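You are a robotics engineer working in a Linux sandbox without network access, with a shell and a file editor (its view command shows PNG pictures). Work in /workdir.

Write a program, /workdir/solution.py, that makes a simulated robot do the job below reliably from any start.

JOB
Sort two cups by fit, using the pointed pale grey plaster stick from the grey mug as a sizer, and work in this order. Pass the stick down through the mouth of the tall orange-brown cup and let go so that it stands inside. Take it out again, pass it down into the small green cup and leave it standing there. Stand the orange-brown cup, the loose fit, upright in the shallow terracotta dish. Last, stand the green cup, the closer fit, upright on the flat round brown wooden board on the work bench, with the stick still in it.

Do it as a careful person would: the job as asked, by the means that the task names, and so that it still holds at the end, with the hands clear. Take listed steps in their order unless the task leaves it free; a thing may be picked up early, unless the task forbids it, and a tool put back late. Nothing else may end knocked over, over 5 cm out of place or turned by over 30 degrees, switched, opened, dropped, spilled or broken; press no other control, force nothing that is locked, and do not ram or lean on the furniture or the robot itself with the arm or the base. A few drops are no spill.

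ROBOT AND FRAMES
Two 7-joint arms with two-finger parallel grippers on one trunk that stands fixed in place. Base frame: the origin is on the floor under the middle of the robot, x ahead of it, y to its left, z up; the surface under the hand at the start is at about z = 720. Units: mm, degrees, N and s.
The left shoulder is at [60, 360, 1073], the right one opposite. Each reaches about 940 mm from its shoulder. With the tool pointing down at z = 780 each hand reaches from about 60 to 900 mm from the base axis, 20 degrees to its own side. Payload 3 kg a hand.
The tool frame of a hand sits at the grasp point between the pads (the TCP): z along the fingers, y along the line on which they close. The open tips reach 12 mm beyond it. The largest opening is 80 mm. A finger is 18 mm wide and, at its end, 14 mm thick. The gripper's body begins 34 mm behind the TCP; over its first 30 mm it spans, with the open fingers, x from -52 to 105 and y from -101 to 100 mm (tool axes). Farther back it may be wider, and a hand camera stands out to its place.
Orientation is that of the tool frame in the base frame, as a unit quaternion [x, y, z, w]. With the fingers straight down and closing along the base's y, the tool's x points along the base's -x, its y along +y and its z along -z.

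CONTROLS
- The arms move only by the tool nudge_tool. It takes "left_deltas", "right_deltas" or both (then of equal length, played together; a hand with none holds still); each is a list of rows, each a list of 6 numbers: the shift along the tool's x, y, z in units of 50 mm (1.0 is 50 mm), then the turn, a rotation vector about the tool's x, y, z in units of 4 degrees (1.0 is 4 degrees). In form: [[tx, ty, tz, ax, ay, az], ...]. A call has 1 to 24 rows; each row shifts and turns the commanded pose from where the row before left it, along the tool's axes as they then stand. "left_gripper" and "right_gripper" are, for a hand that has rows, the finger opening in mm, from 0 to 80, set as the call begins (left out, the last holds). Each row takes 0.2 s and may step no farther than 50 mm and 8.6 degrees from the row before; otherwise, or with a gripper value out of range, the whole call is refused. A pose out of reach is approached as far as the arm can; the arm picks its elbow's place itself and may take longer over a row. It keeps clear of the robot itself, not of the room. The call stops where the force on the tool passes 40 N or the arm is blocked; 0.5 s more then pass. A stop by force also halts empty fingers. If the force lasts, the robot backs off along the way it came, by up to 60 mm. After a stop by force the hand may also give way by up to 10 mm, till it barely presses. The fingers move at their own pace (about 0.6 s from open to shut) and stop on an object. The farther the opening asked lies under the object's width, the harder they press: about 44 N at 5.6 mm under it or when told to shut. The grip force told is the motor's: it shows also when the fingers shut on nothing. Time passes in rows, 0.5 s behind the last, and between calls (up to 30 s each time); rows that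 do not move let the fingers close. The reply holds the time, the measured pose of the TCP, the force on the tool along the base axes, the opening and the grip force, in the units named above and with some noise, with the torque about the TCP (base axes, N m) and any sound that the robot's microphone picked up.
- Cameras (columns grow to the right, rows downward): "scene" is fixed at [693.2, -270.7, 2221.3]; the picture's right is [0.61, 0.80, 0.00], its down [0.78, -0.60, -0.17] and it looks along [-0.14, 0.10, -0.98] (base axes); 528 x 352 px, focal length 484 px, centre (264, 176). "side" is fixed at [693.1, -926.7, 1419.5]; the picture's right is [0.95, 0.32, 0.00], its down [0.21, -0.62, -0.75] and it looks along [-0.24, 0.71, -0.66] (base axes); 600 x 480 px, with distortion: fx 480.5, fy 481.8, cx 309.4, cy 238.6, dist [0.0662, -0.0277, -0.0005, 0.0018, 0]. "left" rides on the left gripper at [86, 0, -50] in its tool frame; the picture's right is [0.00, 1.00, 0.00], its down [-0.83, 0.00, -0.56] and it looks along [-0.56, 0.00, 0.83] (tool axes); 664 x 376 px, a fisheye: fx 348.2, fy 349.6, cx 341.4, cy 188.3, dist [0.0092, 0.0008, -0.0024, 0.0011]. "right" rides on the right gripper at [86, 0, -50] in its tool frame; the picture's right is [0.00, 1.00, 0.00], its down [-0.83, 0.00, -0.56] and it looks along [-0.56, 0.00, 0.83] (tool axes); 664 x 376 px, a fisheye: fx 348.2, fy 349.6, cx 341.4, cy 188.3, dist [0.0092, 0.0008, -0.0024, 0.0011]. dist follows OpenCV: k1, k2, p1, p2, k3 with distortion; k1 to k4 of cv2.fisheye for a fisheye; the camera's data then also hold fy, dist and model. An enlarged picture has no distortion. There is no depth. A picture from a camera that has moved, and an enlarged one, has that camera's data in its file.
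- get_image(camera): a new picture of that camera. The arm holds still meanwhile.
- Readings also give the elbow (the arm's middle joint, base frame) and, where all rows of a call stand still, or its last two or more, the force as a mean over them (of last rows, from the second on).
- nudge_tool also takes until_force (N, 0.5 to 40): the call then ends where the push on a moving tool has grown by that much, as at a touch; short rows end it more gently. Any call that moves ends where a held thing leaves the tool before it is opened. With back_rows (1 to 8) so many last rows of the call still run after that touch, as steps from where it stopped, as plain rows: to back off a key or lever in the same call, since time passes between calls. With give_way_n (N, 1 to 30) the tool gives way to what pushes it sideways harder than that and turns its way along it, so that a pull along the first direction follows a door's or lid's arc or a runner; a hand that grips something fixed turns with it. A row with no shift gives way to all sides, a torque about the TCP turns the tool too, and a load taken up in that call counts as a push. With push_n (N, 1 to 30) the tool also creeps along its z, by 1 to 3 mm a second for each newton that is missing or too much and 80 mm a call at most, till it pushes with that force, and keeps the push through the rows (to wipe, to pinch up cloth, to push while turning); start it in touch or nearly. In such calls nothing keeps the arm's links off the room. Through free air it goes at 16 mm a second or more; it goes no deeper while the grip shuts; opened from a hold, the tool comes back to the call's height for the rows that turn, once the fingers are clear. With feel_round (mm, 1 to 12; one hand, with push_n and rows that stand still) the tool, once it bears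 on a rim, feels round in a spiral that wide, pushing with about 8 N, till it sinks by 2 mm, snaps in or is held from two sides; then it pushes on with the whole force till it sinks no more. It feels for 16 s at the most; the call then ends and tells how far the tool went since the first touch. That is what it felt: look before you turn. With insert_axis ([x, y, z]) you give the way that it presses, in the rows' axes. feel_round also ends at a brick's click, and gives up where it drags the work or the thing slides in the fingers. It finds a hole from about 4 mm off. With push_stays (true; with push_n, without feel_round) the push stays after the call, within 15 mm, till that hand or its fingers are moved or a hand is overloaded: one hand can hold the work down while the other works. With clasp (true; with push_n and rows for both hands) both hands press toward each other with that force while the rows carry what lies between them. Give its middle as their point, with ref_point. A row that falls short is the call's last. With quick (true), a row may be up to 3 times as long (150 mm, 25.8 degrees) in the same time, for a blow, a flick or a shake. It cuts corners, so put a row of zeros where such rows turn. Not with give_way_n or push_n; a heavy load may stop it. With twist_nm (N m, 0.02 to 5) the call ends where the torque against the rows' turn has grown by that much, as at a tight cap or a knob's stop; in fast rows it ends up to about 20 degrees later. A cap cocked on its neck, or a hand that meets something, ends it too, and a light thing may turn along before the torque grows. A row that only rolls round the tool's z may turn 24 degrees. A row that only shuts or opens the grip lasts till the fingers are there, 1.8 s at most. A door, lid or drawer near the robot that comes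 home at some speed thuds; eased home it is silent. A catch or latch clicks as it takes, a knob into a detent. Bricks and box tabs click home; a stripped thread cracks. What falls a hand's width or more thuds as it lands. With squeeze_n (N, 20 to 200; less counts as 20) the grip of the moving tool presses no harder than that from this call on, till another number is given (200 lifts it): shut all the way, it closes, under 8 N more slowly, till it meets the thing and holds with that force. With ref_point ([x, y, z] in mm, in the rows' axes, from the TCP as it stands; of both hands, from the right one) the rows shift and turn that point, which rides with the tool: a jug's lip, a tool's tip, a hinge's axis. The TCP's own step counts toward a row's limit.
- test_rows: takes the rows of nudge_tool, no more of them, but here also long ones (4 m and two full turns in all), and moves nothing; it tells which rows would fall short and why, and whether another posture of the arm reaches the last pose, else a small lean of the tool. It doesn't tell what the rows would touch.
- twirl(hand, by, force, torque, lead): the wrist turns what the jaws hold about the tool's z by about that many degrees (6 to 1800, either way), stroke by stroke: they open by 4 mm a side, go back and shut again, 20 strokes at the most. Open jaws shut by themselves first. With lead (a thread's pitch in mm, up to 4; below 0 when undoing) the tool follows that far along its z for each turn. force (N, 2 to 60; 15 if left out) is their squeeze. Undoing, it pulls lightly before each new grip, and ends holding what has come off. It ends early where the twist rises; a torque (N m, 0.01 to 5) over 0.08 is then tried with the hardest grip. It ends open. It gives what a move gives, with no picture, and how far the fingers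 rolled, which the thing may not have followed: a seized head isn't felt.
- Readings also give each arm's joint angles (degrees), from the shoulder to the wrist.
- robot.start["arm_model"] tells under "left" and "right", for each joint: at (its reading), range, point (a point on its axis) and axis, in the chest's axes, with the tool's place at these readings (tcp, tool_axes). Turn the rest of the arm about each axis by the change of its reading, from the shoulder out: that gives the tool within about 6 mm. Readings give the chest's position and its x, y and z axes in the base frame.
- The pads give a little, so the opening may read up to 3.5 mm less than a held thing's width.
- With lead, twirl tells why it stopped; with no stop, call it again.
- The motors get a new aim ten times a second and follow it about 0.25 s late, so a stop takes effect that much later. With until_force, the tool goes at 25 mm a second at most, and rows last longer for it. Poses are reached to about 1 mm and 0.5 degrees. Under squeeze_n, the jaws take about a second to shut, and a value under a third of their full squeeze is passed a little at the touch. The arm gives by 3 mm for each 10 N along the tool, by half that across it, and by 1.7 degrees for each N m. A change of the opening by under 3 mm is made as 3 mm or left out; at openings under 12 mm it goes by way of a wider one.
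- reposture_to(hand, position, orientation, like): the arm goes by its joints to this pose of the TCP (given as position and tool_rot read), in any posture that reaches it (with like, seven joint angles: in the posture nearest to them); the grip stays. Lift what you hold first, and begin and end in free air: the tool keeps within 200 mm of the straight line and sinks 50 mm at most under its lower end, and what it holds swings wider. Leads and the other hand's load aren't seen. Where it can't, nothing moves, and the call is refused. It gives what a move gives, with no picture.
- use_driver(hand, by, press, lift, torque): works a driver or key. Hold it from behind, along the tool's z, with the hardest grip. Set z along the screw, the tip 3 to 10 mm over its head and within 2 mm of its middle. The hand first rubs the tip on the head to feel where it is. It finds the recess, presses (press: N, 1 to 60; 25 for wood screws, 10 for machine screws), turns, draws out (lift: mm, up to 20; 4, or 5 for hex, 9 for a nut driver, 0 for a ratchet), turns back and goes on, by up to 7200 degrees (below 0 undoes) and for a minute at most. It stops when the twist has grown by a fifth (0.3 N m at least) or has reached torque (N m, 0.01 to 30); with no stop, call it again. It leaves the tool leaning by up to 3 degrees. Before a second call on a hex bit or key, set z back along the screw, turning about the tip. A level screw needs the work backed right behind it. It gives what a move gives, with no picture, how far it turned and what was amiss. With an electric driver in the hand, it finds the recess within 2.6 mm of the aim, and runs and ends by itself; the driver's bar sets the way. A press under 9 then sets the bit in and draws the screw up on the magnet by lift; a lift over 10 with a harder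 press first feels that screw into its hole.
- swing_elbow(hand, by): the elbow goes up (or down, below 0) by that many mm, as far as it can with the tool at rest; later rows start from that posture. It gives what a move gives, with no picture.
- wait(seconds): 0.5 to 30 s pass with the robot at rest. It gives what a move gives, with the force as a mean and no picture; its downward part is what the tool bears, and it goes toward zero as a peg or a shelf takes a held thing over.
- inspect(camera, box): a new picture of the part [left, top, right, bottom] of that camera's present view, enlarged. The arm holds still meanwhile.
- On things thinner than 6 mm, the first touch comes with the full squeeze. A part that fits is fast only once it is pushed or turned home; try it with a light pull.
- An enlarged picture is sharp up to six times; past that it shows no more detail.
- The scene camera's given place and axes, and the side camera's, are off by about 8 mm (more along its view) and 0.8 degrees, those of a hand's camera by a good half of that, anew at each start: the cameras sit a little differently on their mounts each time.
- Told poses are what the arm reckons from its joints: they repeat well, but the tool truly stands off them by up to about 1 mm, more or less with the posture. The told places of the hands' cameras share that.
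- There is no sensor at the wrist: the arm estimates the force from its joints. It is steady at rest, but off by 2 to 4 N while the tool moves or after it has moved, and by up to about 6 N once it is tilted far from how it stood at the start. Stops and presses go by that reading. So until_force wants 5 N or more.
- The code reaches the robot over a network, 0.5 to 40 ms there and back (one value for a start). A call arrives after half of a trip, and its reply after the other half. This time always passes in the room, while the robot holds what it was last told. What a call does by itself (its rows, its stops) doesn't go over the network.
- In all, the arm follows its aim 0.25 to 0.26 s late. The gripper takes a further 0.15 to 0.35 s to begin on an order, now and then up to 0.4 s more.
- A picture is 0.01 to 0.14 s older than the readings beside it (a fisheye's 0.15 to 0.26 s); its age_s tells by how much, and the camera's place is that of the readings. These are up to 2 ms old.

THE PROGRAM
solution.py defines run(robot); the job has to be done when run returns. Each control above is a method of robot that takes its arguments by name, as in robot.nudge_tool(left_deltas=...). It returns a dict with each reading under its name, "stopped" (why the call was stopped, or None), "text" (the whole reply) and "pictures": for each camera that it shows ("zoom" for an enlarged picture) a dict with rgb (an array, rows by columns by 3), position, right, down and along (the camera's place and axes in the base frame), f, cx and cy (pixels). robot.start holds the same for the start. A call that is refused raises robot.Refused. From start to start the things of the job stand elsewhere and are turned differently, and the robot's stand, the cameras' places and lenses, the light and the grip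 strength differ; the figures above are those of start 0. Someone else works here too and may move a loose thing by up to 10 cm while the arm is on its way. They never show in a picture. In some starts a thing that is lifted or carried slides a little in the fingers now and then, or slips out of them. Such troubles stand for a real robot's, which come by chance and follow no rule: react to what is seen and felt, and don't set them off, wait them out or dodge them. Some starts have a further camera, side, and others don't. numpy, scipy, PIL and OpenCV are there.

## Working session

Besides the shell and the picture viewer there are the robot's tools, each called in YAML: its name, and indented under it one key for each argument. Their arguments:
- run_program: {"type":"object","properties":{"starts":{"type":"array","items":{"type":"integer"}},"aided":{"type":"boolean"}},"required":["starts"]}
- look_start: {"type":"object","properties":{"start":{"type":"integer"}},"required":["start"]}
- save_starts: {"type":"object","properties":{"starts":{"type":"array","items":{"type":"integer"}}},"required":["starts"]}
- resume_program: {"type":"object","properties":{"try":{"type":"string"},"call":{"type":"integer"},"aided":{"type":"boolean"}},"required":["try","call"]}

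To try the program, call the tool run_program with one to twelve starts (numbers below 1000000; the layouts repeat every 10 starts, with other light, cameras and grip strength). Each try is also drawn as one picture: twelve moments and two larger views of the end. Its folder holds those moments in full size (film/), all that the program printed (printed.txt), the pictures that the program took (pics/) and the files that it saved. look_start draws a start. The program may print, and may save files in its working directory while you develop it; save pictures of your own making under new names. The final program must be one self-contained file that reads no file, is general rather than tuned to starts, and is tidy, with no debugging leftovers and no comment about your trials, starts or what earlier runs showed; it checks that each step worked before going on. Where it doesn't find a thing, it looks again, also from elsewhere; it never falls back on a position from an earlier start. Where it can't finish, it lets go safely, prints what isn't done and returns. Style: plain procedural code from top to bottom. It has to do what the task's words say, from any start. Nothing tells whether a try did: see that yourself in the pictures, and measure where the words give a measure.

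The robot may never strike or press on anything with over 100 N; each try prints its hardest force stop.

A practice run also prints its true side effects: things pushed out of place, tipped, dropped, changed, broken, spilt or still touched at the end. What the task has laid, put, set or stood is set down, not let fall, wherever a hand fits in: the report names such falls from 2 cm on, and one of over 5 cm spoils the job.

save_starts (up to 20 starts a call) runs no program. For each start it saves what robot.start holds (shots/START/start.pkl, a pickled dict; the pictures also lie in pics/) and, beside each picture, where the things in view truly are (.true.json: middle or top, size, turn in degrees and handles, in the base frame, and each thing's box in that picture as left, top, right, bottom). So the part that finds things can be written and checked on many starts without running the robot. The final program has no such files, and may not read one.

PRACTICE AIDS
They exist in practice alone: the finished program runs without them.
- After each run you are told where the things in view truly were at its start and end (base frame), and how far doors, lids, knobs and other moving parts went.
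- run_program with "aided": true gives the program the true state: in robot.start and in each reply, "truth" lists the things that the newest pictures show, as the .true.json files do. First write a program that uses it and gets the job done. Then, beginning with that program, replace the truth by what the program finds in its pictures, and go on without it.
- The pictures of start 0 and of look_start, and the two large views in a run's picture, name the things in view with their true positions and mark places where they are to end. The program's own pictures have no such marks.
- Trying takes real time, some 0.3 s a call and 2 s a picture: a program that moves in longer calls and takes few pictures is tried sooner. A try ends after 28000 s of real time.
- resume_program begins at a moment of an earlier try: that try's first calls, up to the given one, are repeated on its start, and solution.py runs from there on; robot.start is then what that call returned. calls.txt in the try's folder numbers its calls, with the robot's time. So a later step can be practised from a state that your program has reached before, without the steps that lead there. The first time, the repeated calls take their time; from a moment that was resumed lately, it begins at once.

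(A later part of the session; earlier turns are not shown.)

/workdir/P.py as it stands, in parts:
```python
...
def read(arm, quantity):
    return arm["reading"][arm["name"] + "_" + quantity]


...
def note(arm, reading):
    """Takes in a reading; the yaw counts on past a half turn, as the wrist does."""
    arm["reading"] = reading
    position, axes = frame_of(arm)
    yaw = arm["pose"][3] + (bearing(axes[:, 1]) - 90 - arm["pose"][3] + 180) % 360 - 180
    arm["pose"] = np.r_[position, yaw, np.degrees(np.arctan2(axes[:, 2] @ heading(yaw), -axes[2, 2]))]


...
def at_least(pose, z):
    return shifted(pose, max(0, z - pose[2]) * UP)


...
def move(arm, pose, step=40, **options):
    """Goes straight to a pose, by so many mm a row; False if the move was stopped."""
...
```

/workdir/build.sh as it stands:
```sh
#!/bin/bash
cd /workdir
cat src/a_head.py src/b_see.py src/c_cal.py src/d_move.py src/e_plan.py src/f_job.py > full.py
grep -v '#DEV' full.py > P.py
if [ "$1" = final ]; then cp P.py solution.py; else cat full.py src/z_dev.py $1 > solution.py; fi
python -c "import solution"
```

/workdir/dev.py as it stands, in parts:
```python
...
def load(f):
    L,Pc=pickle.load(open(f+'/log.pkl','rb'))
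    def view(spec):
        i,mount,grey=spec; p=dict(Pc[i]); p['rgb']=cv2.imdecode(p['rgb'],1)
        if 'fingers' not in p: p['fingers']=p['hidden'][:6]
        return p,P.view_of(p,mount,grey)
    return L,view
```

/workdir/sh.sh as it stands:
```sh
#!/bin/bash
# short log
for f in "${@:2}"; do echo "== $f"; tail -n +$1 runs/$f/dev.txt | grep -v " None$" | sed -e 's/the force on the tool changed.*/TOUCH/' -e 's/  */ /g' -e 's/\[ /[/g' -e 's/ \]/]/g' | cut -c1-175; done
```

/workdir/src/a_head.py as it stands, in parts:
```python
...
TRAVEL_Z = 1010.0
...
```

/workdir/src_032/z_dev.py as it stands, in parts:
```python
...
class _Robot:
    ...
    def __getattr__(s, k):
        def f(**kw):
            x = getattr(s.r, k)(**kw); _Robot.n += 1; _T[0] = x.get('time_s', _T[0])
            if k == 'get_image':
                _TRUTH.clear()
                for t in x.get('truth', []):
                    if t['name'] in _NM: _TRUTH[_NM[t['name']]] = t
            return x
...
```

run_program:
  starts: [80,81,82,83,84,85,86,87,88,89,90,91]
  aided: true

```text
start 80: the program ran to its end; ended at 291 s after 220 calls; force stops 0; side effects: none; picture: runs/034_start80/film.png
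truly, at the start (base frame, mm): plaster stopper middle [530.0, -100.0, 782.0], turned -90.0 degrees; brown bisque cup middle [483.0, -214.0, 769.0], turned -173.0 degrees; green cup middle [431.0, -9.0, 751.0], turned -175.0 degrees; terracotta dish middle [563.0, -469.0, 740.0], turned 7.0 degrees; round bat middle [573.0, 216.0, 724.0], turned 97.0 degrees; wooden modeling stick middle [695.0, -490.0, 724.0], turned -85.0 degrees; rubber kidney rib middle [729.0, -332.0, 723.0], turned -110.0 degrees; water pail middle [779.0, 308.0, 907.0], turned -90.0 degrees; grey mug middle [549.0, -100.0, 749.0], turned 0.0 degrees; banding wheel head middle [830.0, -520.0, 796.0], turned to -0.0 degrees (shut 0.0, open 360.0); wooden rib middle [723.0, -199.0, 723.0], turned -78.0 degrees; banding wheel middle [830.0, -520.0, 749.0], turned -90.0 degrees
truly, at the end (base frame, mm): plaster stopper middle [573.0, 209.0, 792.0], turned -81.0 degrees; brown bisque cup middle [563.0, -469.0, 776.0], turned -173.0 degrees; green cup middle [571.0, 216.0, 760.0], turned -177.0 degrees; terracotta dish middle [563.0, -469.0, 740.0], turned 7.0 degrees; round bat middle [573.0, 216.0, 724.0], turned 97.0 degrees
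truly, parts that move: banding wheel head turns from 0 (shut) to 360 (open) degrees: -0 at the start, -0 to -0 on the way, -0 at the end; wheel speed knob turns from 0 (shut) to 200 (open) degrees: 0 at the start, 0 to 0 on the way, 0 at the end; wheel direction switch turns from 14 (shut) to -14 (open) degrees: 14 at the start, 14 to 14 on the way, 14 at the end; wheel power switch turns from 14 (shut) to -14 (open) degrees: 14 at the start, 14 to 14 on the way, 14 at the end; mister trigger turns from 0 (shut) to 20 (open) degrees: -0 at the start, -0 to -0 on the way, -0 at the end
Done: the brown cup stands in the dish, the green cup with the stick on the board.

start 81: the program ran to its end; ended at 415 s after 316 calls; force stops 0; side effects: none; picture: runs/034_start81/film.png
truly, at the start (base frame, mm): plaster stopper middle [580.0, -50.0, 782.0], turned -90.0 degrees; brown bisque cup middle [513.0, -188.0, 769.0], turned -178.0 degrees; green cup middle [596.0, 62.0, 751.0], turned -171.0 degrees; terracotta dish middle [557.0, -526.0, 740.0], turned -126.0 degrees; round bat middle [657.0, 201.0, 724.0], turned -89.0 degrees; grey mug middle [599.0, -50.0, 749.0], turned 0.0 degrees; water pail middle [828.0, 358.0, 907.0], turned -90.0 degrees
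truly, at the end (base frame, mm): plaster stopper middle [660.0, 194.0, 792.0], turned -107.0 degrees; brown bisque cup middle [557.0, -527.0, 776.0], turned 175.0 degrees; green cup middle [656.0, 200.0, 760.0], turned -171.0 degrees; terracotta dish middle [557.0, -526.0, 740.0], turned -126.0 degrees; round bat middle [657.0, 201.0, 724.0], turned -89.0 degrees
truly, parts that move: wheel speed knob turns from 0 (shut) to 200 (open) degrees: 0 at the start, 0 to 0 on the way, 0 at the end; wheel direction switch turns from 14 (shut) to -14 (open) degrees: 14 at the start, 14 to 14 on the way, 14 at the end; wheel power switch turns from 14 (shut) to -14 (open) degrees: 14 at the start, 14 to 14 on the way, 14 at the end; banding wheel head turns from 0 (shut) to 360 (open) degrees: -0 at the start, -0 to -0 on the way, -0 at the end; mister trigger turns from 0 (shut) to 20 (open) degrees: -0 at the start, -0 to -0 on the way, -0 at the end
Done: the brown cup stands in the dish, the green cup with the stick on the board.

start 82: the program ran to its end; ended at 284 s after 224 calls; force stops 0; side effects: none; picture: runs/034_start82/film.png
truly, at the start (base frame, mm): plaster stopper middle [630.0, -100.0, 782.0], turned -90.0 degrees; brown bisque cup middle [572.0, -296.0, 769.0], turned -82.0 degrees; green cup middle [642.0, -17.0, 751.0], turned 141.0 degrees; terracotta dish middle [632.0, -578.0, 740.0], turned 8.0 degrees; round bat middle [607.0, 241.0, 724.0], turned -33.0 degrees; grey mug middle [649.0, -100.0, 749.0], turned 0.0 degrees
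truly, at the end (base frame, mm): plaster stopper middle [605.0, 247.0, 792.0], turned -54.0 degrees; brown bisque cup middle [631.0, -579.0, 776.0], turned -81.0 degrees; green cup middle [607.0, 240.0, 760.0], turned 173.0 degrees; terracotta dish middle [632.0, -578.0, 740.0], turned 8.0 degrees; round bat middle [607.0, 241.0, 724.0], turned -33.0 degrees; water pail middle [878.0, 308.0, 907.0], turned -90.0 degrees; grey mug middle [649.0, -100.0, 749.0], turned 0.0 degrees; wheel speed knob middle [872.0, 515.0, 836.0], turned to 0.0 degrees (shut 0.0, open 200.0)
truly, parts that move: wheel speed knob turns from 0 (shut) to 200 (open) degrees: 0 at the start, 0 to 0 on the way, 0 at the end; wheel direction switch turns from 14 (shut) to -14 (open) degrees: 14 at the start, 14 to 14 on the way, 14 at the end; wheel power switch turns from 14 (shut) to -14 (open) degrees: 14 at the start, 14 to 14 on the way, 14 at the end; banding wheel head turns from 0 (shut) to 360 (open) degrees: -0 at the start, -0 to -0 on the way, -0 at the end; mister trigger turns from 0 (shut) to 20 (open) degrees: -0 at the start, -0 to -0 on the way, -0 at the end
Not done: standing the green cup on the board.

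start 83: the program ran to its end; ended at 449 s after 348 calls; force stops 0; side effects: none; picture: runs/034_start83/film.png
truly, at the start (base frame, mm): plaster stopper middle [580.0, -50.0, 782.0], turned -90.0 degrees; brown bisque cup middle [592.0, -197.0, 769.0], turned -83.0 degrees; green cup middle [480.0, 46.0, 751.0], turned 80.0 degrees; terracotta dish middle [562.0, -465.0, 740.0], turned 155.0 degrees; round bat middle [635.0, 306.0, 724.0], turned 83.0 degrees; grey mug middle [599.0, -50.0, 749.0], turned 0.0 degrees; rubber kidney rib middle [779.0, -282.0, 723.0], turned -110.0 degrees; wooden modeling stick middle [745.0, -440.0, 724.0], turned -85.0 degrees; wooden rib middle [773.0, -149.0, 723.0], turned -78.0 degrees; water pail middle [828.0, 358.0, 907.0], turned -90.0 degrees; banding wheel head middle [880.0, -470.0, 796.0], turned to -0.0 degrees (shut 0.0, open 360.0)
truly, at the end (base frame, mm): plaster stopper middle [627.0, 303.0, 792.0], turned -106.0 degrees; brown bisque cup middle [564.0, -466.0, 776.0], turned -82.0 degrees; green cup middle [634.0, 305.0, 760.0], turned 75.0 degrees; terracotta dish middle [562.0, -465.0, 740.0], turned 155.0 degrees; round bat middle [635.0, 306.0, 724.0], turned 83.0 degrees
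truly, parts that move: banding wheel head turns from 0 (shut) to 360 (open) degrees: -0 at the start, -0 to -0 on the way, -0 at the end; wheel speed knob turns from 0 (shut) to 200 (open) degrees: 0 at the start, 0 to 0 on the way, 0 at the end; wheel direction switch turns from 14 (shut) to -14 (open) degrees: 14 at the start, 14 to 14 on the way, 14 at the end; wheel power switch turns from 14 (shut) to -14 (open) degrees: 14 at the start, 14 to 14 on the way, 14 at the end; mister trigger turns from 0 (shut) to 20 (open) degrees: -0 at the start, -0 to -0 on the way, -0 at the end
Done: the brown cup stands in the dish, the green cup with the stick on the board.

start 84: the program ran to its end; ended at 377 s after 285 calls; force stops 0; side effects: none; picture: runs/034_start84/film.png
truly, at the start (base frame, mm): plaster stopper middle [630.0, -50.0, 782.0], turned -90.0 degrees; brown bisque cup middle [576.0, -262.0, 769.0], turned 127.0 degrees; green cup middle [666.0, 32.0, 751.0], turned -10.0 degrees; terracotta dish middle [635.0, -521.0, 740.0], turned -33.0 degrees; round bat middle [648.0, 338.0, 724.0], turned 48.0 degrees; grey mug middle [649.0, -50.0, 749.0], turned 0.0 degrees; water pail middle [879.0, 358.0, 907.0], turned -90.0 degrees; wooden modeling stick middle [795.0, -440.0, 724.0], turned -85.0 degrees; rubber kidney rib middle [829.0, -282.0, 723.0], turned -110.0 degrees
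truly, at the end (base frame, mm): plaster stopper middle [651.0, 332.0, 792.0], turned -78.0 degrees; brown bisque cup middle [636.0, -521.0, 776.0], turned 130.0 degrees; green cup middle [646.0, 338.0, 760.0], turned 7.0 degrees; terracotta dish middle [635.0, -521.0, 740.0], turned -33.0 degrees; round bat middle [648.0, 338.0, 724.0], turned 48.0 degrees
truly, parts that move: wheel speed knob turns from 0 (shut) to 200 (open) degrees: 0 at the start, 0 to 0 on the way, 0 at the end; wheel direction switch turns from 14 (shut) to -14 (open) degrees: 14 at the start, 14 to 14 on the way, 14 at the end; wheel power switch turns from 14 (shut) to -14 (open) degrees: 14 at the start, 14 to 14 on the way, 14 at the end; banding wheel head turns from 0 (shut) to 360 (open) degrees: -0 at the start, -0 to -0 on the way, -0 at the end; mister trigger turns from 0 (shut) to 20 (open) degrees: -0 at the start, -0 to -0 on the way, -0 at the end
Done: the brown cup stands in the dish, the green cup with the stick on the board.

start 85: the program ran to its end; ended at 385 s after 290 calls; force stops 0; side effects: none; picture: runs/034_start85/film.png
truly, at the start (base frame, mm): plaster stopper middle [580.0, -50.0, 782.0], turned -90.0 degrees; brown bisque cup middle [561.0, -291.0, 769.0], turned 41.0 degrees; green cup middle [500.0, -26.0, 751.0], turned -94.0 degrees; terracotta dish middle [579.0, -472.0, 740.0], turned 97.0 degrees; round bat middle [679.0, 167.0, 724.0], turned 120.0 degrees; grey mug middle [599.0, -50.0, 749.0], turned 0.0 degrees; water pail middle [828.0, 358.0, 907.0], turned -90.0 degrees; throwing sponge middle [780.0, -40.0, 732.0]; wooden modeling stick middle [745.0, -440.0, 724.0], turned -85.0 degrees
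truly, at the end (base frame, mm): plaster stopper middle [671.0, 164.0, 792.0], turned -101.0 degrees; brown bisque cup middle [579.0, -472.0, 776.0], turned 41.0 degrees; green cup middle [678.0, 167.0, 760.0], turned -100.0 degrees; terracotta dish middle [579.0, -472.0, 740.0], turned 97.0 degrees; round bat middle [679.0, 167.0, 724.0], turned 120.0 degrees
truly, parts that move: wheel speed knob turns from 0 (shut) to 200 (open) degrees: 0 at the start, 0 to 0 on the way, 0 at the end; wheel direction switch turns from 14 (shut) to -14 (open) degrees: 14 at the start, 14 to 14 on the way, 14 at the end; wheel power switch turns from 14 (shut) to -14 (open) degrees: 14 at the start, 14 to 14 on the way, 14 at the end; banding wheel head turns from 0 (shut) to 360 (open) degrees: -0 at the start, -0 to -0 on the way, -0 at the end; mister trigger turns from 0 (shut) to 20 (open) degrees: -0 at the start, -0 to -0 on the way, -0 at the end
Done: the brown cup stands in the dish, the green cup with the stick on the board.

start 86: the program ran to its end; ended at 302 s after 232 calls; force stops 0; side effects: none; picture: runs/034_start86/film.png
truly, at the start (base frame, mm): plaster stopper middle [580.0, -50.0, 782.0], turned -90.0 degrees; brown bisque cup middle [624.0, -203.0, 769.0], turned -77.0 degrees; green cup middle [699.0, -4.0, 751.0], turned 140.0 degrees; terracotta dish middle [601.0, -487.0, 740.0], turned -3.0 degrees; round bat middle [612.0, 304.0, 724.0], turned -30.0 degrees; water pail middle [829.0, 358.0, 907.0], turned -90.0 degrees; wooden modeling stick middle [745.0, -440.0, 724.0], turned -85.0 degrees; rubber kidney rib middle [779.0, -282.0, 723.0], turned -110.0 degrees; banding wheel head middle [880.0, -470.0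, 796.0], turned to -0.0 degrees (shut 0.0, open 360.0); grey mug middle [599.0, -50.0, 749.0], turned 0.0 degrees; wooden rib middle [773.0, -149.0, 723.0], turned -78.0 degrees; banding wheel middle [880.0, -470.0, 749.0], turned -90.0 degrees; throwing sponge middle [780.0, -40.0, 732.0]
truly, at the end (base frame, mm): plaster stopper middle [608.0, 308.0, 792.0], turned -79.0 degrees; brown bisque cup middle [602.0, -490.0, 776.0], turned -77.0 degrees; green cup middle [611.0, 302.0, 760.0], turned 142.0 degrees; terracotta dish middle [601.0, -487.0, 740.0], turned -3.0 degrees; round bat middle [612.0, 304.0, 724.0], turned -30.0 degrees
truly, parts that move: banding wheel head turns from 0 (shut) to 360 (open) degrees: -0 at the start, -0 to -0 on the way, -0 at the end; wheel speed knob turns from 0 (shut) to 200 (open) degrees: 0 at the start, 0 to 0 on the way, 0 at the end; wheel direction switch turns from 14 (shut) to -14 (open) degrees: 14 at the start, 14 to 14 on the way, 14 at the end; wheel power switch turns from 14 (shut) to -14 (open) degrees: 14 at the start, 14 to 14 on the way, 14 at the end; mister trigger turns from 0 (shut) to 20 (open) degrees: -0 at the start, -0 to -0 on the way, -0 at the end
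Done: the brown cup stands in the dish, the green cup with the stick on the board.

start 87: the program ran to its end; ended at 535 s after 573 calls; force stops 0; side effects: none; picture: runs/034_start87/film.png
truly, at the start (base frame, mm): plaster stopper middle [580.0, 0.0, 782.0], turned -90.0 degrees; brown bisque cup middle [505.0, -209.0, 769.0], turned -31.0 degrees; green cup middle [612.0, 132.0, 751.0], turned -48.0 degrees; terracotta dish middle [554.0, -420.0, 740.0], turned -42.0 degrees; round bat middle [624.0, 337.0, 724.0], turned 75.0 degrees; water pail middle [828.0, 408.0, 907.0], turned -90.0 degrees; wooden modeling stick middle [745.0, -390.0, 724.0], turned -85.0 degrees; grey mug middle [599.0, 0.0, 749.0], turned 0.0 degrees; rubber kidney rib middle [779.0, -232.0, 723.0], turned -110.0 degrees
truly, at the end (base frame, mm): plaster stopper middle [616.0, 340.0, 792.0], turned 166.0 degrees; brown bisque cup middle [554.0, -423.0, 776.0], turned -25.0 degrees; green cup middle [623.0, 336.0, 760.0], turned -65.0 degrees; terracotta dish middle [554.0, -420.0, 740.0], turned -42.0 degrees; round bat middle [624.0, 337.0, 724.0], turned 74.0 degrees
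truly, parts that move: wheel speed knob turns from 0 (shut) to 200 (open) degrees: 0 at the start, 0 to 0 on the way, 0 at the end; wheel direction switch turns from 14 (shut) to -14 (open) degrees: 14 at the start, 14 to 14 on the way, 14 at the end; wheel power switch turns from 14 (shut) to -14 (open) degrees: 14 at the start, 14 to 14 on the way, 14 at the end; banding wheel head turns from 0 (shut) to 360 (open) degrees: -0 at the start, -0 to -0 on the way, -0 at the end; mister trigger turns from 0 (shut) to 20 (open) degrees: -0 at the start, -0 to -0 on the way, -0 at the end
Done: the brown cup stands in the dish, the green cup with the stick on the board.

start 88: the program ran to its end; ended at 300 s after 228 calls; force stops 0; side effects: none; picture: runs/034_start88/film.png
truly, at the start (base frame, mm): plaster stopper middle [580.0, -50.0, 782.0], turned -90.0 degrees; brown bisque cup middle [640.0, -188.0, 769.0], turned 57.0 degrees; green cup middle [688.0, 85.0, 751.0], turned 108.0 degrees; terracotta dish middle [572.0, -425.0, 740.0], turned 8.0 degrees; round bat middle [576.0, 473.0, 724.0], turned -1.0 degrees; wooden modeling stick middle [745.0, -440.0, 724.0], turned -85.0 degrees; rubber kidney rib middle [779.0, -282.0, 723.0], turned -110.0 degrees; water pail middle [829.0, 358.0, 907.0], turned -90.0 degrees; banding wheel head middle [880.0, -470.0, 796.0], turned to -0.0 degrees (shut 0.0, open 360.0); grey mug middle [599.0, -50.0, 749.0], turned 0.0 degrees
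truly, at the end (base frame, mm): plaster stopper middle [569.0, 477.0, 792.0], turned -68.0 degrees; brown bisque cup middle [571.0, -423.0, 776.0], turned 61.0 degrees; green cup middle [575.0, 473.0, 760.0], turned 124.0 degrees; terracotta dish middle [572.0, -425.0, 740.0], turned 8.0 degrees; round bat middle [576.0, 473.0, 724.0], turned -1.0 degrees
truly, parts that move: banding wheel head turns from 0 (shut) to 360 (open) degrees: -0 at the start, -0 to -0 on the way, -0 at the end; wheel speed knob turns from 0 (shut) to 200 (open) degrees: 0 at the start, 0 to 0 on the way, 0 at the end; wheel direction switch turns from 14 (shut) to -14 (open) degrees: 14 at the start, 14 to 14 on the way, 14 at the end; wheel power switch turns from 14 (shut) to -14 (open) degrees: 14 at the start, 14 to 14 on the way, 14 at the end; mister trigger turns from 0 (shut) to 20 (open) degrees: -0 at the start, -0 to -0 on the way, -0 at the end; clay scale tare button slides from 0 (shut) to 2 (open) mm: -0 at the start, -0 to -0 on the way, -0 at the end
Done: the brown cup stands in the dish, the green cup with the stick on the board.

start 89: the program ran to its end; ended at 301 s after 220 calls; force stops 0; side effects: none; picture: runs/034_start89/film.png
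truly, at the start (base frame, mm): plaster stopper middle [630.0, -50.0, 782.0], turned -90.0 degrees; brown bisque cup middle [568.0, -162.0, 769.0], turned 133.0 degrees; green cup middle [558.0, 42.0, 751.0], turned 61.0 degrees; terracotta dish middle [604.0, -347.0, 740.0], turned -167.0 degrees; round bat middle [708.0, 380.0, 724.0], turned -75.0 degrees; grey mug middle [649.0, -50.0, 749.0], turned 0.0 degrees; rubber kidney rib middle [829.0, -282.0, 723.0], turned -110.0 degrees; wooden modeling stick middle [795.0, -440.0, 724.0], turned -85.0 degrees; wooden rib middle [823.0, -149.0, 723.0], turned -78.0 degrees
truly, at the end (base frame, mm): plaster stopper middle [707.0, 373.0, 792.0], turned -85.0 degrees; brown bisque cup middle [603.0, -347.0, 776.0], turned 134.0 degrees; green cup middle [707.0, 380.0, 760.0], turned 54.0 degrees; terracotta dish middle [604.0, -347.0, 740.0], turned -167.0 degrees; round bat middle [708.0, 380.0, 724.0], turned -75.0 degrees
truly, parts that move: wheel speed knob turns from 0 (shut) to 200 (open) degrees: 0 at the start, 0 to 0 on the way, 0 at the end; wheel direction switch turns from 14 (shut) to -14 (open) degrees: 14 at the start, 14 to 14 on the way, 14 at the end; wheel power switch turns from 14 (shut) to -14 (open) degrees: 14 at the start, 14 to 14 on the way, 14 at the end; banding wheel head turns from 0 (shut) to 360 (open) degrees: -0 at the start, -0 to -0 on the way, -0 at the end
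Done: the brown cup stands in the dish, the green cup with the stick on the board.

start 90: the program ran to its end; ended at 290 s after 220 calls; force stops 0; side effects: none; picture: runs/034_start90/film.png
truly, at the start (base frame, mm): plaster stopper middle [530.0, -100.0, 782.0], turned -90.0 degrees; brown bisque cup middle [483.0, -214.0, 769.0], turned -173.0 degrees; green cup middle [431.0, -9.0, 751.0], turned -175.0 degrees; terracotta dish middle [563.0, -469.0, 740.0], turned 7.0 degrees; round bat middle [573.0, 216.0, 724.0], turned 97.0 degrees; water pail middle [779.0, 308.0, 907.0], turned -90.0 degrees; rubber kidney rib middle [729.0, -332.0, 723.0], turned -110.0 degrees; wooden modeling stick middle [695.0, -490.0, 724.0], turned -85.0 degrees; grey mug middle [549.0, -100.0, 749.0], turned 0.0 degrees; banding wheel head middle [830.0, -520.0, 796.0], turned to -0.0 degrees (shut 0.0, open 360.0); wooden rib middle [723.0, -199.0, 723.0], turned -78.0 degrees
truly, at the end (base frame, mm): plaster stopper middle [568.0, 209.0, 792.0], turned -84.0 degrees; brown bisque cup middle [564.0, -469.0, 776.0], turned -173.0 degrees; green cup middle [571.0, 215.0, 760.0], turned -176.0 degrees; terracotta dish middle [563.0, -469.0, 740.0], turned 7.0 degrees; round bat middle [573.0, 216.0, 724.0], turned 97.0 degrees
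truly, parts that move: banding wheel head turns from 0 (shut) to 360 (open) degrees: -0 at the start, -0 to -0 on the way, -0 at the end; wheel speed knob turns from 0 (shut) to 200 (open) degrees: 0 at the start, 0 to 0 on the way, 0 at the end; wheel direction switch turns from 14 (shut) to -14 (open) degrees: 14 at the start, 14 to 14 on the way, 14 at the end; wheel power switch turns from 14 (shut) to -14 (open) degrees: 14 at the start, 14 to 14 on the way, 14 at the end; mister trigger turns from 0 (shut) to 20 (open) degrees: -0 at the start, -0 to -0 on the way, -0 at the end
Done: the brown cup stands in the dish, the green cup with the stick on the board.

start 91: the program ran to its end; ended at 305 s after 220 calls; force stops 0; side effects: none; picture: runs/034_start91/film.png
truly, at the start (base frame, mm): plaster stopper middle [580.0, -50.0, 782.0], turned -90.0 degrees; brown bisque cup middle [513.0, -188.0, 769.0], turned -178.0 degrees; green cup middle [596.0, 62.0, 751.0], turned -171.0 degrees; terracotta dish middle [557.0, -526.0, 740.0], turned -126.0 degrees; round bat middle [657.0, 201.0, 724.0], turned -89.0 degrees; grey mug middle [599.0, -50.0, 749.0], turned 0.0 degrees; wooden modeling stick middle [745.0, -440.0, 724.0], turned -85.0 degrees; rubber kidney rib middle [779.0, -282.0, 723.0], turned -110.0 degrees; banding wheel head middle [880.0, -470.0, 796.0], turned to -0.0 degrees (shut 0.0, open 360.0); water pail middle [829.0, 358.0, 907.0], turned -90.0 degrees
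truly, at the end (base frame, mm): plaster stopper middle [664.0, 200.0, 792.0], turned -87.0 degrees; brown bisque cup middle [556.0, -523.0, 776.0], turned -178.0 degrees; green cup middle [657.0, 201.0, 760.0], turned -167.0 degrees; terracotta dish middle [557.0, -526.0, 740.0], turned -126.0 degrees; round bat middle [657.0, 201.0, 724.0], turned -89.0 degrees
truly, parts that move: banding wheel head turns from 0 (shut) to 360 (open) degrees: -0 at the start, -0 to -0 on the way, -0 at the end; wheel speed knob turns from 0 (shut) to 200 (open) degrees: 0 at the start, 0 to 0 on the way, 0 at the end; wheel direction switch turns from 14 (shut) to -14 (open) degrees: 14 at the start, 14 to 14 on the way, 14 at the end; wheel power switch turns from 14 (shut) to -14 (open) degrees: 14 at the start, 14 to 14 on the way, 14 at the end
Done: the brown cup stands in the dish, the green cup with the stick on the board.
```

```bash
cd /workdir && ./sh.sh 36 034_start82; tail -5 runs/034_start82/calls.txt; ./sh.sh 13 034_start87 | grep -v "confirm\|held\|shut" | head -40
```

```text
== 034_start82
225s c170 plan green cup board right (48, (0, 0, -3), -56, 68, 49, 0, 0) [640.4 -16.5 769.7 135.4 -56.]
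232s c175 confirm #20 green cup [642.6 -19.1 720.] 0.56 err [0.6 -2.1 0.] 
239s c179 take green cup True (48, (0, 0, -3), -56, 68, 49, 0, 0) [640.8 -17.4 769.7 135.4 -56.] right [640. -17.1 768.9 135. -56.1] w 67.8 0.0 F [0.3, -1.3, 0.6] 
241s c180 shut green cup right [640.1 -16.9 769.1 134.9 -56.1] w 48.7 25.5 F [0.5, -1.0, 0.5] 
248s c185 confirm #21 board [607.8 239.4 720.] 0.52 err [0.8 -1.6 0.5] 
253s c189 lower [604.5 240.1 778.1 162.6 -56.1] right [604.2 240. 778.4 162.5 -56.2] w 48.2 23.1 F [0.1, -1.1, 2.0] TOUCH
271s c211 locate #22 green cup [599.3 246.1 794.8] lean 167@-32 0.46 err [-1.8 2.3 4.6] 
Stopped: the hands find no way to take the green cup.
Not done: standing the stick in the green cup.
Not done: standing the green cup on the board.
220 281.0 s nudge_tool
221 281.7 s nudge_tool
222 282.4 s nudge_tool
223 283.1 s nudge_tool
224 283.9 s nudge_tool
== 034_start87
91s c62 take stick True (89, (0, 0, 0), 0, 38, 26, 0, 0) [580. -0.4 815. 39.6 0.] right [580.7 -0.3 814.7 39.6 0.] w 38.4 0.0 F [-1.0, 0.1, 2.5] 
108s c72 lower [504.9 -209. 815.7 43.7 0.] right [504.3 -209.1 815.8 43.7 0.1] w 25.8 28.2 F [-0.8, 0.5, 3.4] TOUCH
125s c89 peer #10 stick [503.3 -210.4 727.] 0.81 err [-0.7 -0.4 0.] 
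125s c91 plan stick green cup right (89, (0, 0, 0), 0, 29, 26, 1, 0) [505. -209.5 816. 63.7 0.]
140s c101 take stick True (89, (0, 0, 0), 0, 29, 26, 1, 0) [503.5 -210.9 816. 63.7 0.] right [504.3 -210.5 815.9 63.5 0.2] w 29.8 0.1 F [-1.9, -0.4, 0.7] 
158s c111 lower [612.7 131.5 814.6 66.7 0.2] right [612.9 132.1 815.6 66.7 0.3] w 26.0 28.3 F [-2.1, 0.4, 2.4] TOUCH
172s c123 locate #14 stick [612.1 132.3 726.] 0.68 err [0.1 -0.7 -1.] 
181s c129 locate #15 brown cup [504.7 -209.7 720.] 0.69 err [-0.3 -0.7 0.] 
181s c131 plan brown cup dish right (90, (0, -36, 0), 0, 28, 7, 0.0, 0) [519.2 -242.7 810. 23.7 0.]
195s c140 take brown cup True (90, (0, -36, 0), 0, 28, 7, 0.0, 0) [519. -242.8 810. 23.7 0.] right [519.3 -243.2 809.7 23.8 -0.3] w 27.2 0.1 F [-0.4, 0.0, 3.3] 
210s c150 lower [570.1 -452.3 817.3 28. -0.4] right [570. -452.8 818.2 27.8 0.] w 6.7 33.1 F [-0.6, 1.1, 2.1] TOUCH
224s c162 locate #18 brown cup [554.3 -423.3 727.] 0.55 err [0.3 -0.3 0.] 
236s c170 locate #19 green cup [611.8 132.4 720.] 0.56 err [-0.2 0.4 0.] 
236s c172 plan green cup board left (48, (0, 0, -3), -56, 68, 49, 0, 0) [609.7 131.1 769.7 -147.4 -56.]
250s c181 take green cup True (48, (0, 0, -3), -56, 68, 49, 0, 0) [610.6 131. 769.7 -147.4 -56.] left [611.2 130.5 769.2 -147.4 -55.7] w 68.0 0.0 F [-1.2, -2.0, -0.2] 
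269s c196 locate #21 board [624.3 337.5 720.] 0.63 err [0.3 0.5 0.5] 
276s c202 locate #22 green cup [617.5 130.5 720.] 0.68 err [-0.5 0.5 0.] 
282s c208 locate #23 stick [633.8 186.6 751.3] lean 103@-16 0.58 err [-1.7 -0.1 0.6] tilt 102
291s c214 locate #24 stick [634.4 186.3 748.7] lean 101@-15 0.56 err [-0.6 -0.3 -0.2] tilt 102
298s c219 locate #25 stick [634.6 186.3 749.4] lean 102@-15 0.57 err [-0.6 -0.1 -0.] tilt 102
303s c429 plan stick board left (66, (0, 0, -7), 90, 47.0, 31, 0.0, 0) [698.3 169. 742.8 -15.3 -11.8]
333s c438 take stick True (66, (0, 0, -7), 90, 47.0, 31, 0.0, 0) [698.3 169. 742.8 -15.3 -11.8] left [698.1 168.5 743.2 -15.2 -11.9] w 47.3 0.1 F [0.8, -2.1, 1.4] 
356s c449 lower [612.2 337.7 756.1 -180. -12.1] left [612. 337.3 753.3 -180.1 -11.8] w 32.3 28.3 F [-0.3, -2.2, 0.7] TOUCH
371s c461 locate #28 green cup [617.7 130.7 720.] 0.68 err [-0.3 0.7 0.] 
379s c467 locate #29 stick [677.1 325.8 759.1] lean 102@175 0.62 err [0.5 0.2 0.2] tilt 102
379s c469 plan stick green cup left (68, (0, 0, -6), 58, 46, 31, 6, 0) [606.7 331.5 748.9 -184.6 -44.3]
397s c478 locate #30 green cup [617.4 131.7 720.] 0.67 err [-0.6 1.7 0.] 
404s c484 locate #31 stick [676.6 326.5 758.6] lean 102@175 0.63 err [0. 0.9 0.] tilt 102
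404s c486 plan stick green cup left (68, (0, 0, -6), -68, 46, 31, 6, 0) [607. 332.1 749.5 -4.7 34.]
420s c495 take stick True (68, (0, 0, -6), -68, 46, 31, 6, 0) [607. 332.1 749.5 -4.7 34.] left [607.3 332.5 749.5 -4.5 33.8] w 47.3 0.0 F [-1.4, -2.0, 0.2] 
443s c506 lower [612.4 129.8 795.9 -167.3 -68.1] left [612.6 130.1 796.7 -167.3 -67.7] w 32.5 27.5 F [0.5, -3.1, 0.4] TOUCH
459s c518 locate #34 stick [617.5 131.8 726.] 0.63 err [-0.5 0.8 -1.] 
466s c523 locate #35 green cup [617.4 131.1 720.] 0.53 err [-0.6 1.1 0.] 
466s c525 plan green cup board left (48, (0, 0, -3), -56, 68, 49, 0, 0) [615.3 129.8 769.7 -147.3 -56.]
480s c534 take green cup True (48, (0, 0, -3), -56, 68, 49, 0, 0) [615.9 130. 769.7 -147.3 -56.] left [615.3 129.8 768.8 -147.5 -56.] w 68.4 0.0 F [-0.3, -2.6, 0.1] 
495s c544 lower [619. 336.4 778. -167.3 -56.] left [619. 336.4 777.9 -167.1 -56.] w 47.9 28.9 F [-0.9, -1.2, 1.2] TOUCH
512s c556 locate #38 green cup [622.1 337.1 729.] 0.56 err [-0.9 1.1 0.] 
517s c561 locate #39 stick [614.5 330.8 735.6] lean 8@95 0.63 err [-2.3 -1.2 -1.] tilt 7
530s c569 locate #40 brown cup [554.2 -423.2 727.] 0.55 err [0.2 -0.2 0.] 
```

```bash
cd /workdir && cat v1.py; ls *.py; python v1.py 034_start82:22
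```

```text
import sys,dev,P,numpy as np,cv2
ims=[]
for spec in sys.argv[1:]:
    run,ks=spec.split(':'); L,view=dev.load('runs/'+run)
    for k in ks.split(','):
        e=L[int(k)]
        for s in e['views'][:2]:
            p,v=view(s); im=p['rgb'][:,:,::-1].copy(); im=(im*(0.6+0.4*v['free'][...,None])).astype(np.uint8)
            dev.draw(im,v,e['name'],e['place']); cv2.putText(im,f"{run} #{k} {e['tag']} {e['score']:.2f}",(5,15),0,0.5,(255,255,255),1); ims.append(im)
dev.sheet(ims,2)
P.py
ba.py
colours.py
dev.py
full.py
geo.py
lay.py
lib_motion.py
mont.py
sheet.py
show_truth.py
showlog.py
sol_031.py
solution.py
st.py
t1.py
t10.py
t11.py
t12.py
t13.py
t14.py
t15.py
t16.py
t17.py
t18.py
t19.py
t2.py
t3.py
t4.py
t5.py
t6.py
t7.py
t8.py
t9.py
v1.py
```

View /workdir/view/a.png

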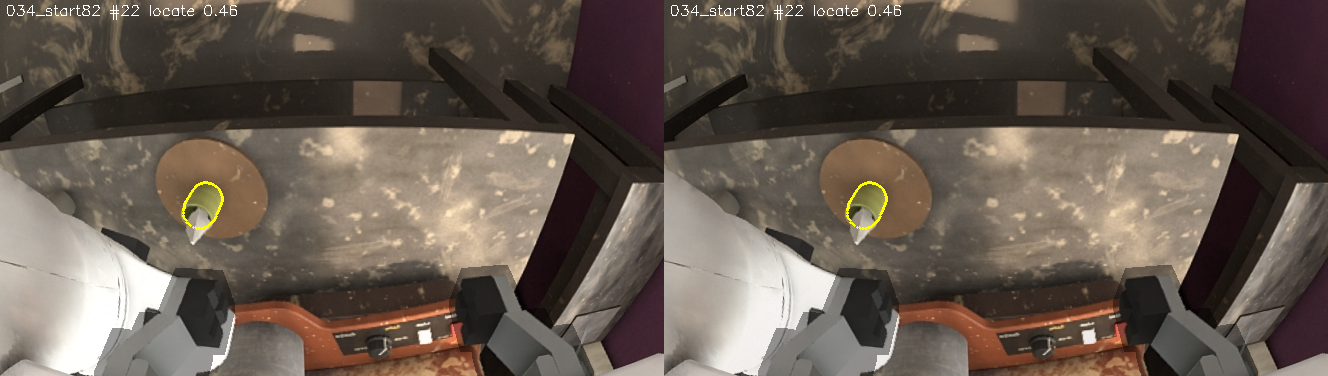

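```bash
cd /workdir && cat dev.py; cat t19.py; cat t17.py | head -40; nproc
```

```text
import pickle,numpy as np,cv2,itertools
import P
def hidden_of(last,h):
    from scipy.spatial.transform import Rotation as R
    A=R.from_quat(last[h+'_tool_rot']).as_matrix(); p=np.array(last[h+'_position'])
    return [np.array(list(itertools.product(*b.T)))@A.T+p for b in P.hand_boxes(last[h+'_gripper_width'])[:6]]
def draw(im,view,name,place,col=(0,255,255),k=1):
    for pts,w in P.outlines(name,np.array(place)[None],view['eye'],12):
        uv=P.project(view,pts[0])
        for q,ww in zip(uv,w[0]):
            if ww>0 and abs(q).max()<5000: cv2.circle(im,tuple(int(v) for v in (q+.5)*k),1,col,-1)
def sheet(ims,C,out='view/a.png'):
    ims=list(ims)
    while len(ims)%C: ims.append(ims[0]*0)
    cv2.imwrite(out,np.vstack([np.hstack(ims[i:i+C]) for i in range(0,len(ims),C)]))
np.set_printoptions(suppress=True,linewidth=200)
NM={'plaster stopper':'stick','brown bisque cup':'brown cup','green cup':'green cup','terracotta dish':'dish','round bat':'board','grey mug':'mug'}
def crop(pic,view,name,place,size=260,label='',span=None,others=()):
    place=np.array(place,float)
    c=P.project(view,place[:3]+place[3:]*P.height(name)*0.65)
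    if span is None: span=2.6*max(P.radius(name),28 if place[5]>0.7 else 45)*348/np.linalg.norm(view['eye']-place[:3]-place[3:]*P.height(name)*0.65)
    k=size/span; M=np.array([[k,0,size/2-k*c[0]],[0,k,size/2-k*c[1]]])
    im=cv2.warpAffine(pic['rgb'][:,:,::-1],M,(size,size),flags=cv2.INTER_CUBIC)
    for nm,pl,col in [(name,place,(0,255,255))]+[(a,b,(255,0,255)) for a,b in others]:
      for pts,w in P.outlines(nm,np.array(pl,float)[None],view['eye'],7):
        for q,ww in zip(P.project(view,pts[0]),w[0]):
            if ww>0: cv2.circle(im,tuple(int(round(v)) for v in M@np.r_[q,1]),0,col,-1)
    cv2.putText(im,label,(3,14),0,0.45,(255,255,255),1)
    return im
def load14():
    import glob
    cal=pickle.load(open('cal14.pkl','rb')); D={}
    for f in sorted(glob.glob('runs/014_*/log.pkl')):
        L,T=pickle.load(open(f,'rb')); n=f.split('start')[1][:2]
        for e in L: e['v']=P.view_of(e['pic'],*cal[n,e['hand']])
        if n=='23': T['brown bisque cup']=np.array([526,-200,769.])
        D[n]=(L,T)
    return D
def load(f):
    L,Pc=pickle.load(open(f+'/log.pkl','rb'))
    def view(spec):
        i,mount,grey=spec; p=dict(Pc[i]); p['rgb']=cv2.imdecode(p['rgb'],1)
        if 'fingers' not in p: p['fingers']=p['hidden'][:6]
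        return p,P.view_of(p,mount,grey)
    return L,view
import dev,P,numpy as np
for run,k in (('029_start45',22),('029_start50',18),('025_start35',14)):
    L,view=dev.load('runs/'+run)
    e=L[k]; vs=[view(s)[1] for s in e['views']]; n=e['name']
    for _ in range(6):
        o=[]
        for sl in (P.LEANING,P.LYING):
            pl,sc=P.search(n,vs,e['bench'],sl,P.middle(n,e['place']))
            o.append(f"{P.lean(pl):.0f}@{P.bearing(pl[3:]):.0f} {sc:.2f} {pl[:3].round()}")
            if P.lean(pl)>60:
                f=np.r_[P.top(n,pl),-pl[3:]]
                for sp in (3,6):
                    p2,s2=P.refine(n,f[None],vs,e['bench'],False,sp); o.append(f"->{s2:.2f}")
        print(run,k,*o)
from lay import *
rs=np.random.default_rng(0)
arms=[dict(side=s,failed=[],pose=np.zeros(5)) for s in (1,-1)]
res=[]
for n in range(10):
    b=layout(n); b['stick']=standing_in(b,'green cup'); name='brown cup'
    def ok(b,grips,goal):
        pts=obstacles(b,[]); pts0=obstacles(b,[name]); arm=arms[1]
        for g,pose in ways(arm,b,b[name],grips,pts,0):
            if ways(arm,b,goal,[g],pts0,0): return g.tilt,round(pose[3]),round(clearance(pose,g.opening,pts,b),1)
    for k in range(2):
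        ax=Rotation.from_euler('ZY',[rs.uniform(0,360),88.6],degrees=True).apply(UP)
        b[name]=resting(name,np.r_[b['dish'][:3]-rs.uniform(35,55)*ax,ax][None],b)[0]
        F=goal_of(b,name,None,89); b2={**b,name:F-[0,0,4,0,0,0]}
        print(n,ok(b,GRIPS[name],standing_in(b,'dish')),ok(b,LYING_GRIPS[name],F),F[:3].round(),ok(b2,GRIPS[name],standing_in(b,'dish')))
2
```

```bash
cd /workdir && sed -n 186,224p runs/034_start82/calls.txt | tr '\n' ';'; ls runs/034_start82 runs/034_start82/pics | head -60; python - <<'E'
import dev,P,numpy as np,glob,pickle
# how often were two views of one locate the same place?
for f in sorted(glob.glob('runs/03[0-9]*/log.pkl')):
    L,Pc=pickle.load(open(f,'rb'))
    for k,e in enumerate(L):
        if e['tag']=='locate':
            ps=[Pc[s[0]] for s in e['views']]
            d=np.linalg.norm(np.array(ps[0]['position'])-ps[1]['position'])
            al=[round(p['along'][2],2) for p in ps]
            if d<60 or abs(al[0]+0.83)>0.05 or abs(al[1]+0.83)>0.05: print(f,k,e['name'],round(d),al,[np.round(p['position']) for p in ps],round(e['score'],2))
E
```

```text
186 248.4 s nudge_tool;187 250.0 s nudge_tool;188 250.7 s nudge_tool;189 253.3 s nudge_tool;190 254.6 s nudge_tool;191 255.6 s wait;192 256.9 s nudge_tool;193 258.3 s nudge_tool;194 259.4 s nudge_tool;195 260.7 s nudge_tool;196 261.4 s nudge_tool;197 262.1 s nudge_tool;198 262.9 s nudge_tool;199 263.6 s nudge_tool;200 264.3 s nudge_tool;201 265.1 s nudge_tool;202 265.8 s nudge_tool;203 266.5 s nudge_tool;204 267.2 s nudge_tool;205 267.9 s nudge_tool;206 269.0 s wait;207 269.0 s get_image;208 269.7 s nudge_tool;209 270.4 s nudge_tool;210 271.4 s wait;211 271.4 s get_image;212 275.1 s nudge_tool;213 275.8 s nudge_tool;214 276.6 s nudge_tool;215 277.4 s nudge_tool;216 278.1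 s nudge_tool;217 278.8 s nudge_tool;218 279.5 s nudge_tool;219 280.3 s nudge_tool;220 281.0 s nudge_tool;221 281.7 s nudge_tool;222 282.4 s nudge_tool;223 283.1 s nudge_tool;224 283.9 s nudge_tool;runs/034_start82:
calls.txt
dev.txt
film
film.png
log.pkl
pics
printed.txt
solution.py

runs/034_start82/pics:
000_left.json
000_left.png
000_right.json
000_right.png
000_scene.json
000_scene.png
000_side.json
000_side.png
006_left.json
006_left.png
009_left.json
009_left.png
014_left.json
014_left.png
020_left.json
020_left.png
026_left.json
026_left.png
033_right.json
033_right.png
037_right.json
037_right.png
041_right.json
041_right.png
048_right.json
048_right.png
054_right.json
054_right.png
059_right.json
059_right.png
063_right.json
063_right.png
072_right.json
072_right.png
084_right.json
084_right.png
102_right.json
102_right.png
105_right.json
105_right.png
109_right.json
109_right.png
118_right.json
118_right.png
130_right.json
130_right.png
145_right.json
145_right.png
148_right.json
runs/030_start52/log.pkl 27 green cup 0 [np.float64(-0.83), np.float64(-0.83)] [array([ 314.,  450., 1150.]), array([ 314.,  450., 1150.])] 0.48
runs/030_start52/log.pkl 28 stick 0 [np.float64(-0.83), np.float64(-0.83)] [array([ 314.,  450., 1150.]), array([ 314.,  450., 1150.])] 0.68
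runs/030_start56/log.pkl 22 green cup 0 [np.float64(-0.82), np.float64(-0.82)] [array([ 312.,  448., 1150.]), array([ 312.,  448., 1150.])] 0.47
runs/030_start56/log.pkl 23 stick 0 [np.float64(-0.82), np.float64(-0.82)] [array([ 312.,  448., 1150.]), array([ 312.,  448., 1150.])] 0.63
runs/032_start66/log.pkl 26 green cup 0 [np.float64(-0.83), np.float64(-0.83)] [array([ 313.,  449., 1150.]), array([ 313.,  449., 1150.])] 0.49
runs/032_start66/log.pkl 27 stick 0 [np.float64(-0.83), np.float64(-0.83)] [array([ 313.,  449., 1150.]), array([ 313.,  449., 1150.])] 0.68
runs/033_start72/log.pkl 25 green cup 0 [np.float64(-0.82), np.float64(-0.82)] [array([ 314.,  450., 1150.]), array([ 314.,  450., 1150.])] 0.47
runs/033_start72/log.pkl 26 stick 0 [np.float64(-0.82), np.float64(-0.82)] [array([ 314.,  450., 1150.]), array([ 314.,  450., 1150.])] 0.64
runs/033_start76/log.pkl 22 green cup 0 [np.float64(-0.83), np.float64(-0.83)] [array([ 314.,  449., 1150.]), array([ 314.,  449., 1150.])] 0.47
runs/033_start76/log.pkl 23 stick 0 [np.float64(-0.83), np.float64(-0.83)] [array([ 314.,  449., 1150.]), array([ 314.,  449., 1150.])] 0.57
runs/034_start82/log.pkl 22 green cup 0 [np.float64(-0.83), np.float64(-0.83)] [array([ 315.,  450., 1148.]), array([ 315.,  450., 1148.])] 0.46
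runs/034_start86/log.pkl 22 green cup 0 [np.float64(-0.83), np.float64(-0.83)] [array([ 312.,  448., 1150.]), array([ 312.,  448., 1150.])] 0.5
runs/034_start86/log.pkl 23 stick 0 [np.float64(-0.83), np.float64(-0.83)] [array([ 312.,  448., 1150.]), array([ 312.,  448., 1150.])] 0.66
```

```bash
cd /workdir && python - <<'E'
p='src/z_dev.py'; s=open(p).read()
s=s.replace("""            if k == 'get_image':""","""            why = x.get('stopped')
            if why and k == 'nudge_tool' and 'changed by as much' not in why and 'left the tool' not in why:
                h = 'left' if 'left_deltas' in kw else 'right'
                print(f'{_T[0]:.0f}s c{_Robot.n} STOP', h, x[h + '_position'], x[h + '_joint angles'], len(kw[h + '_deltas']), why[:300], flush=True)
            if k == 'get_image':""")
open(p,'w').write(s)
E
./build.sh; ls runs/034_start82/film
```

```text
00_0s.png
01_18s.png
02_39s.png
03_56s.png
04_78s.png
05_96s.png
06_121s.png
07_142s.png
08_169s.png
09_200s.png
10_248s.png
11_284s.png
```

View /workdir/runs/034_start82/film.png

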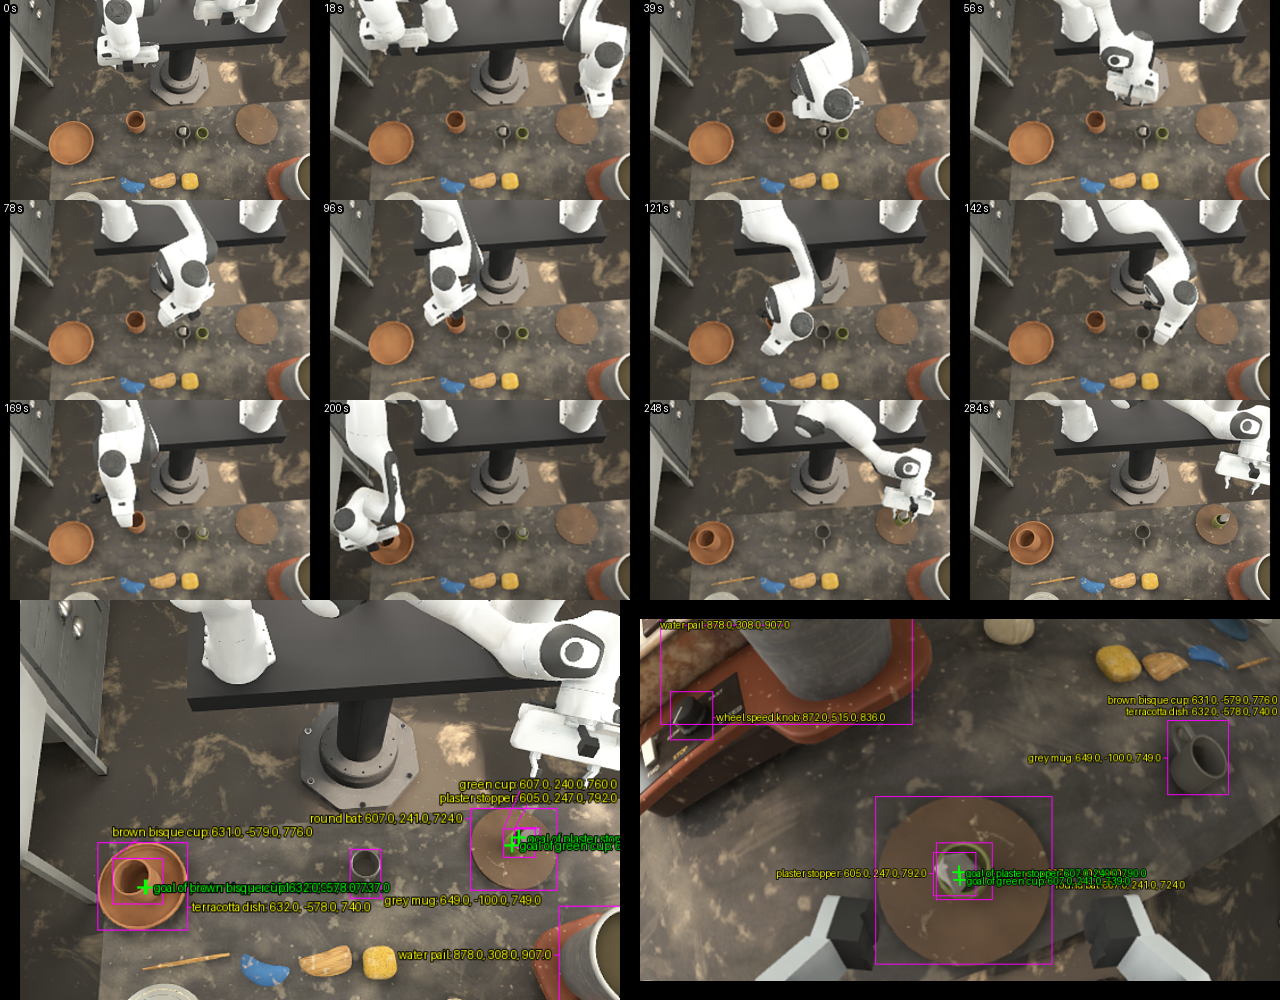

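```bash
cd /workdir && cat > src/x_park.py <<'E'

def run(robot):
    arms = [dict(robot=robot, name=name, side=side, pose=np.zeros(5), out=True, load={}, failed=[])
            for name, side in (("left", 1), ("right", -1))]
    r = robot.wait(seconds=0.5)
    for arm, other in (arms, arms[::-1]):
        arm["other"] = other
        note(arm, r)
        print(arm["name"], arm["pose"], read(arm, "joint angles"), read(arm, "elbow"))
    L, R = arms
    for goal in (at_least(R["pose"], TRAVEL_Z), np.array([400, -450, 1100, 0, 0])):
        print(move(R, goal), R["pose"], read(R, "joint angles"), R["reading"]["text"][:500])
    print(move(L, np.array([590, 240, 1010, -30, 0])), L["pose"], L["reading"]["text"][:400])
E
./build.sh src/x_park.py
```

```text
(no output)
```

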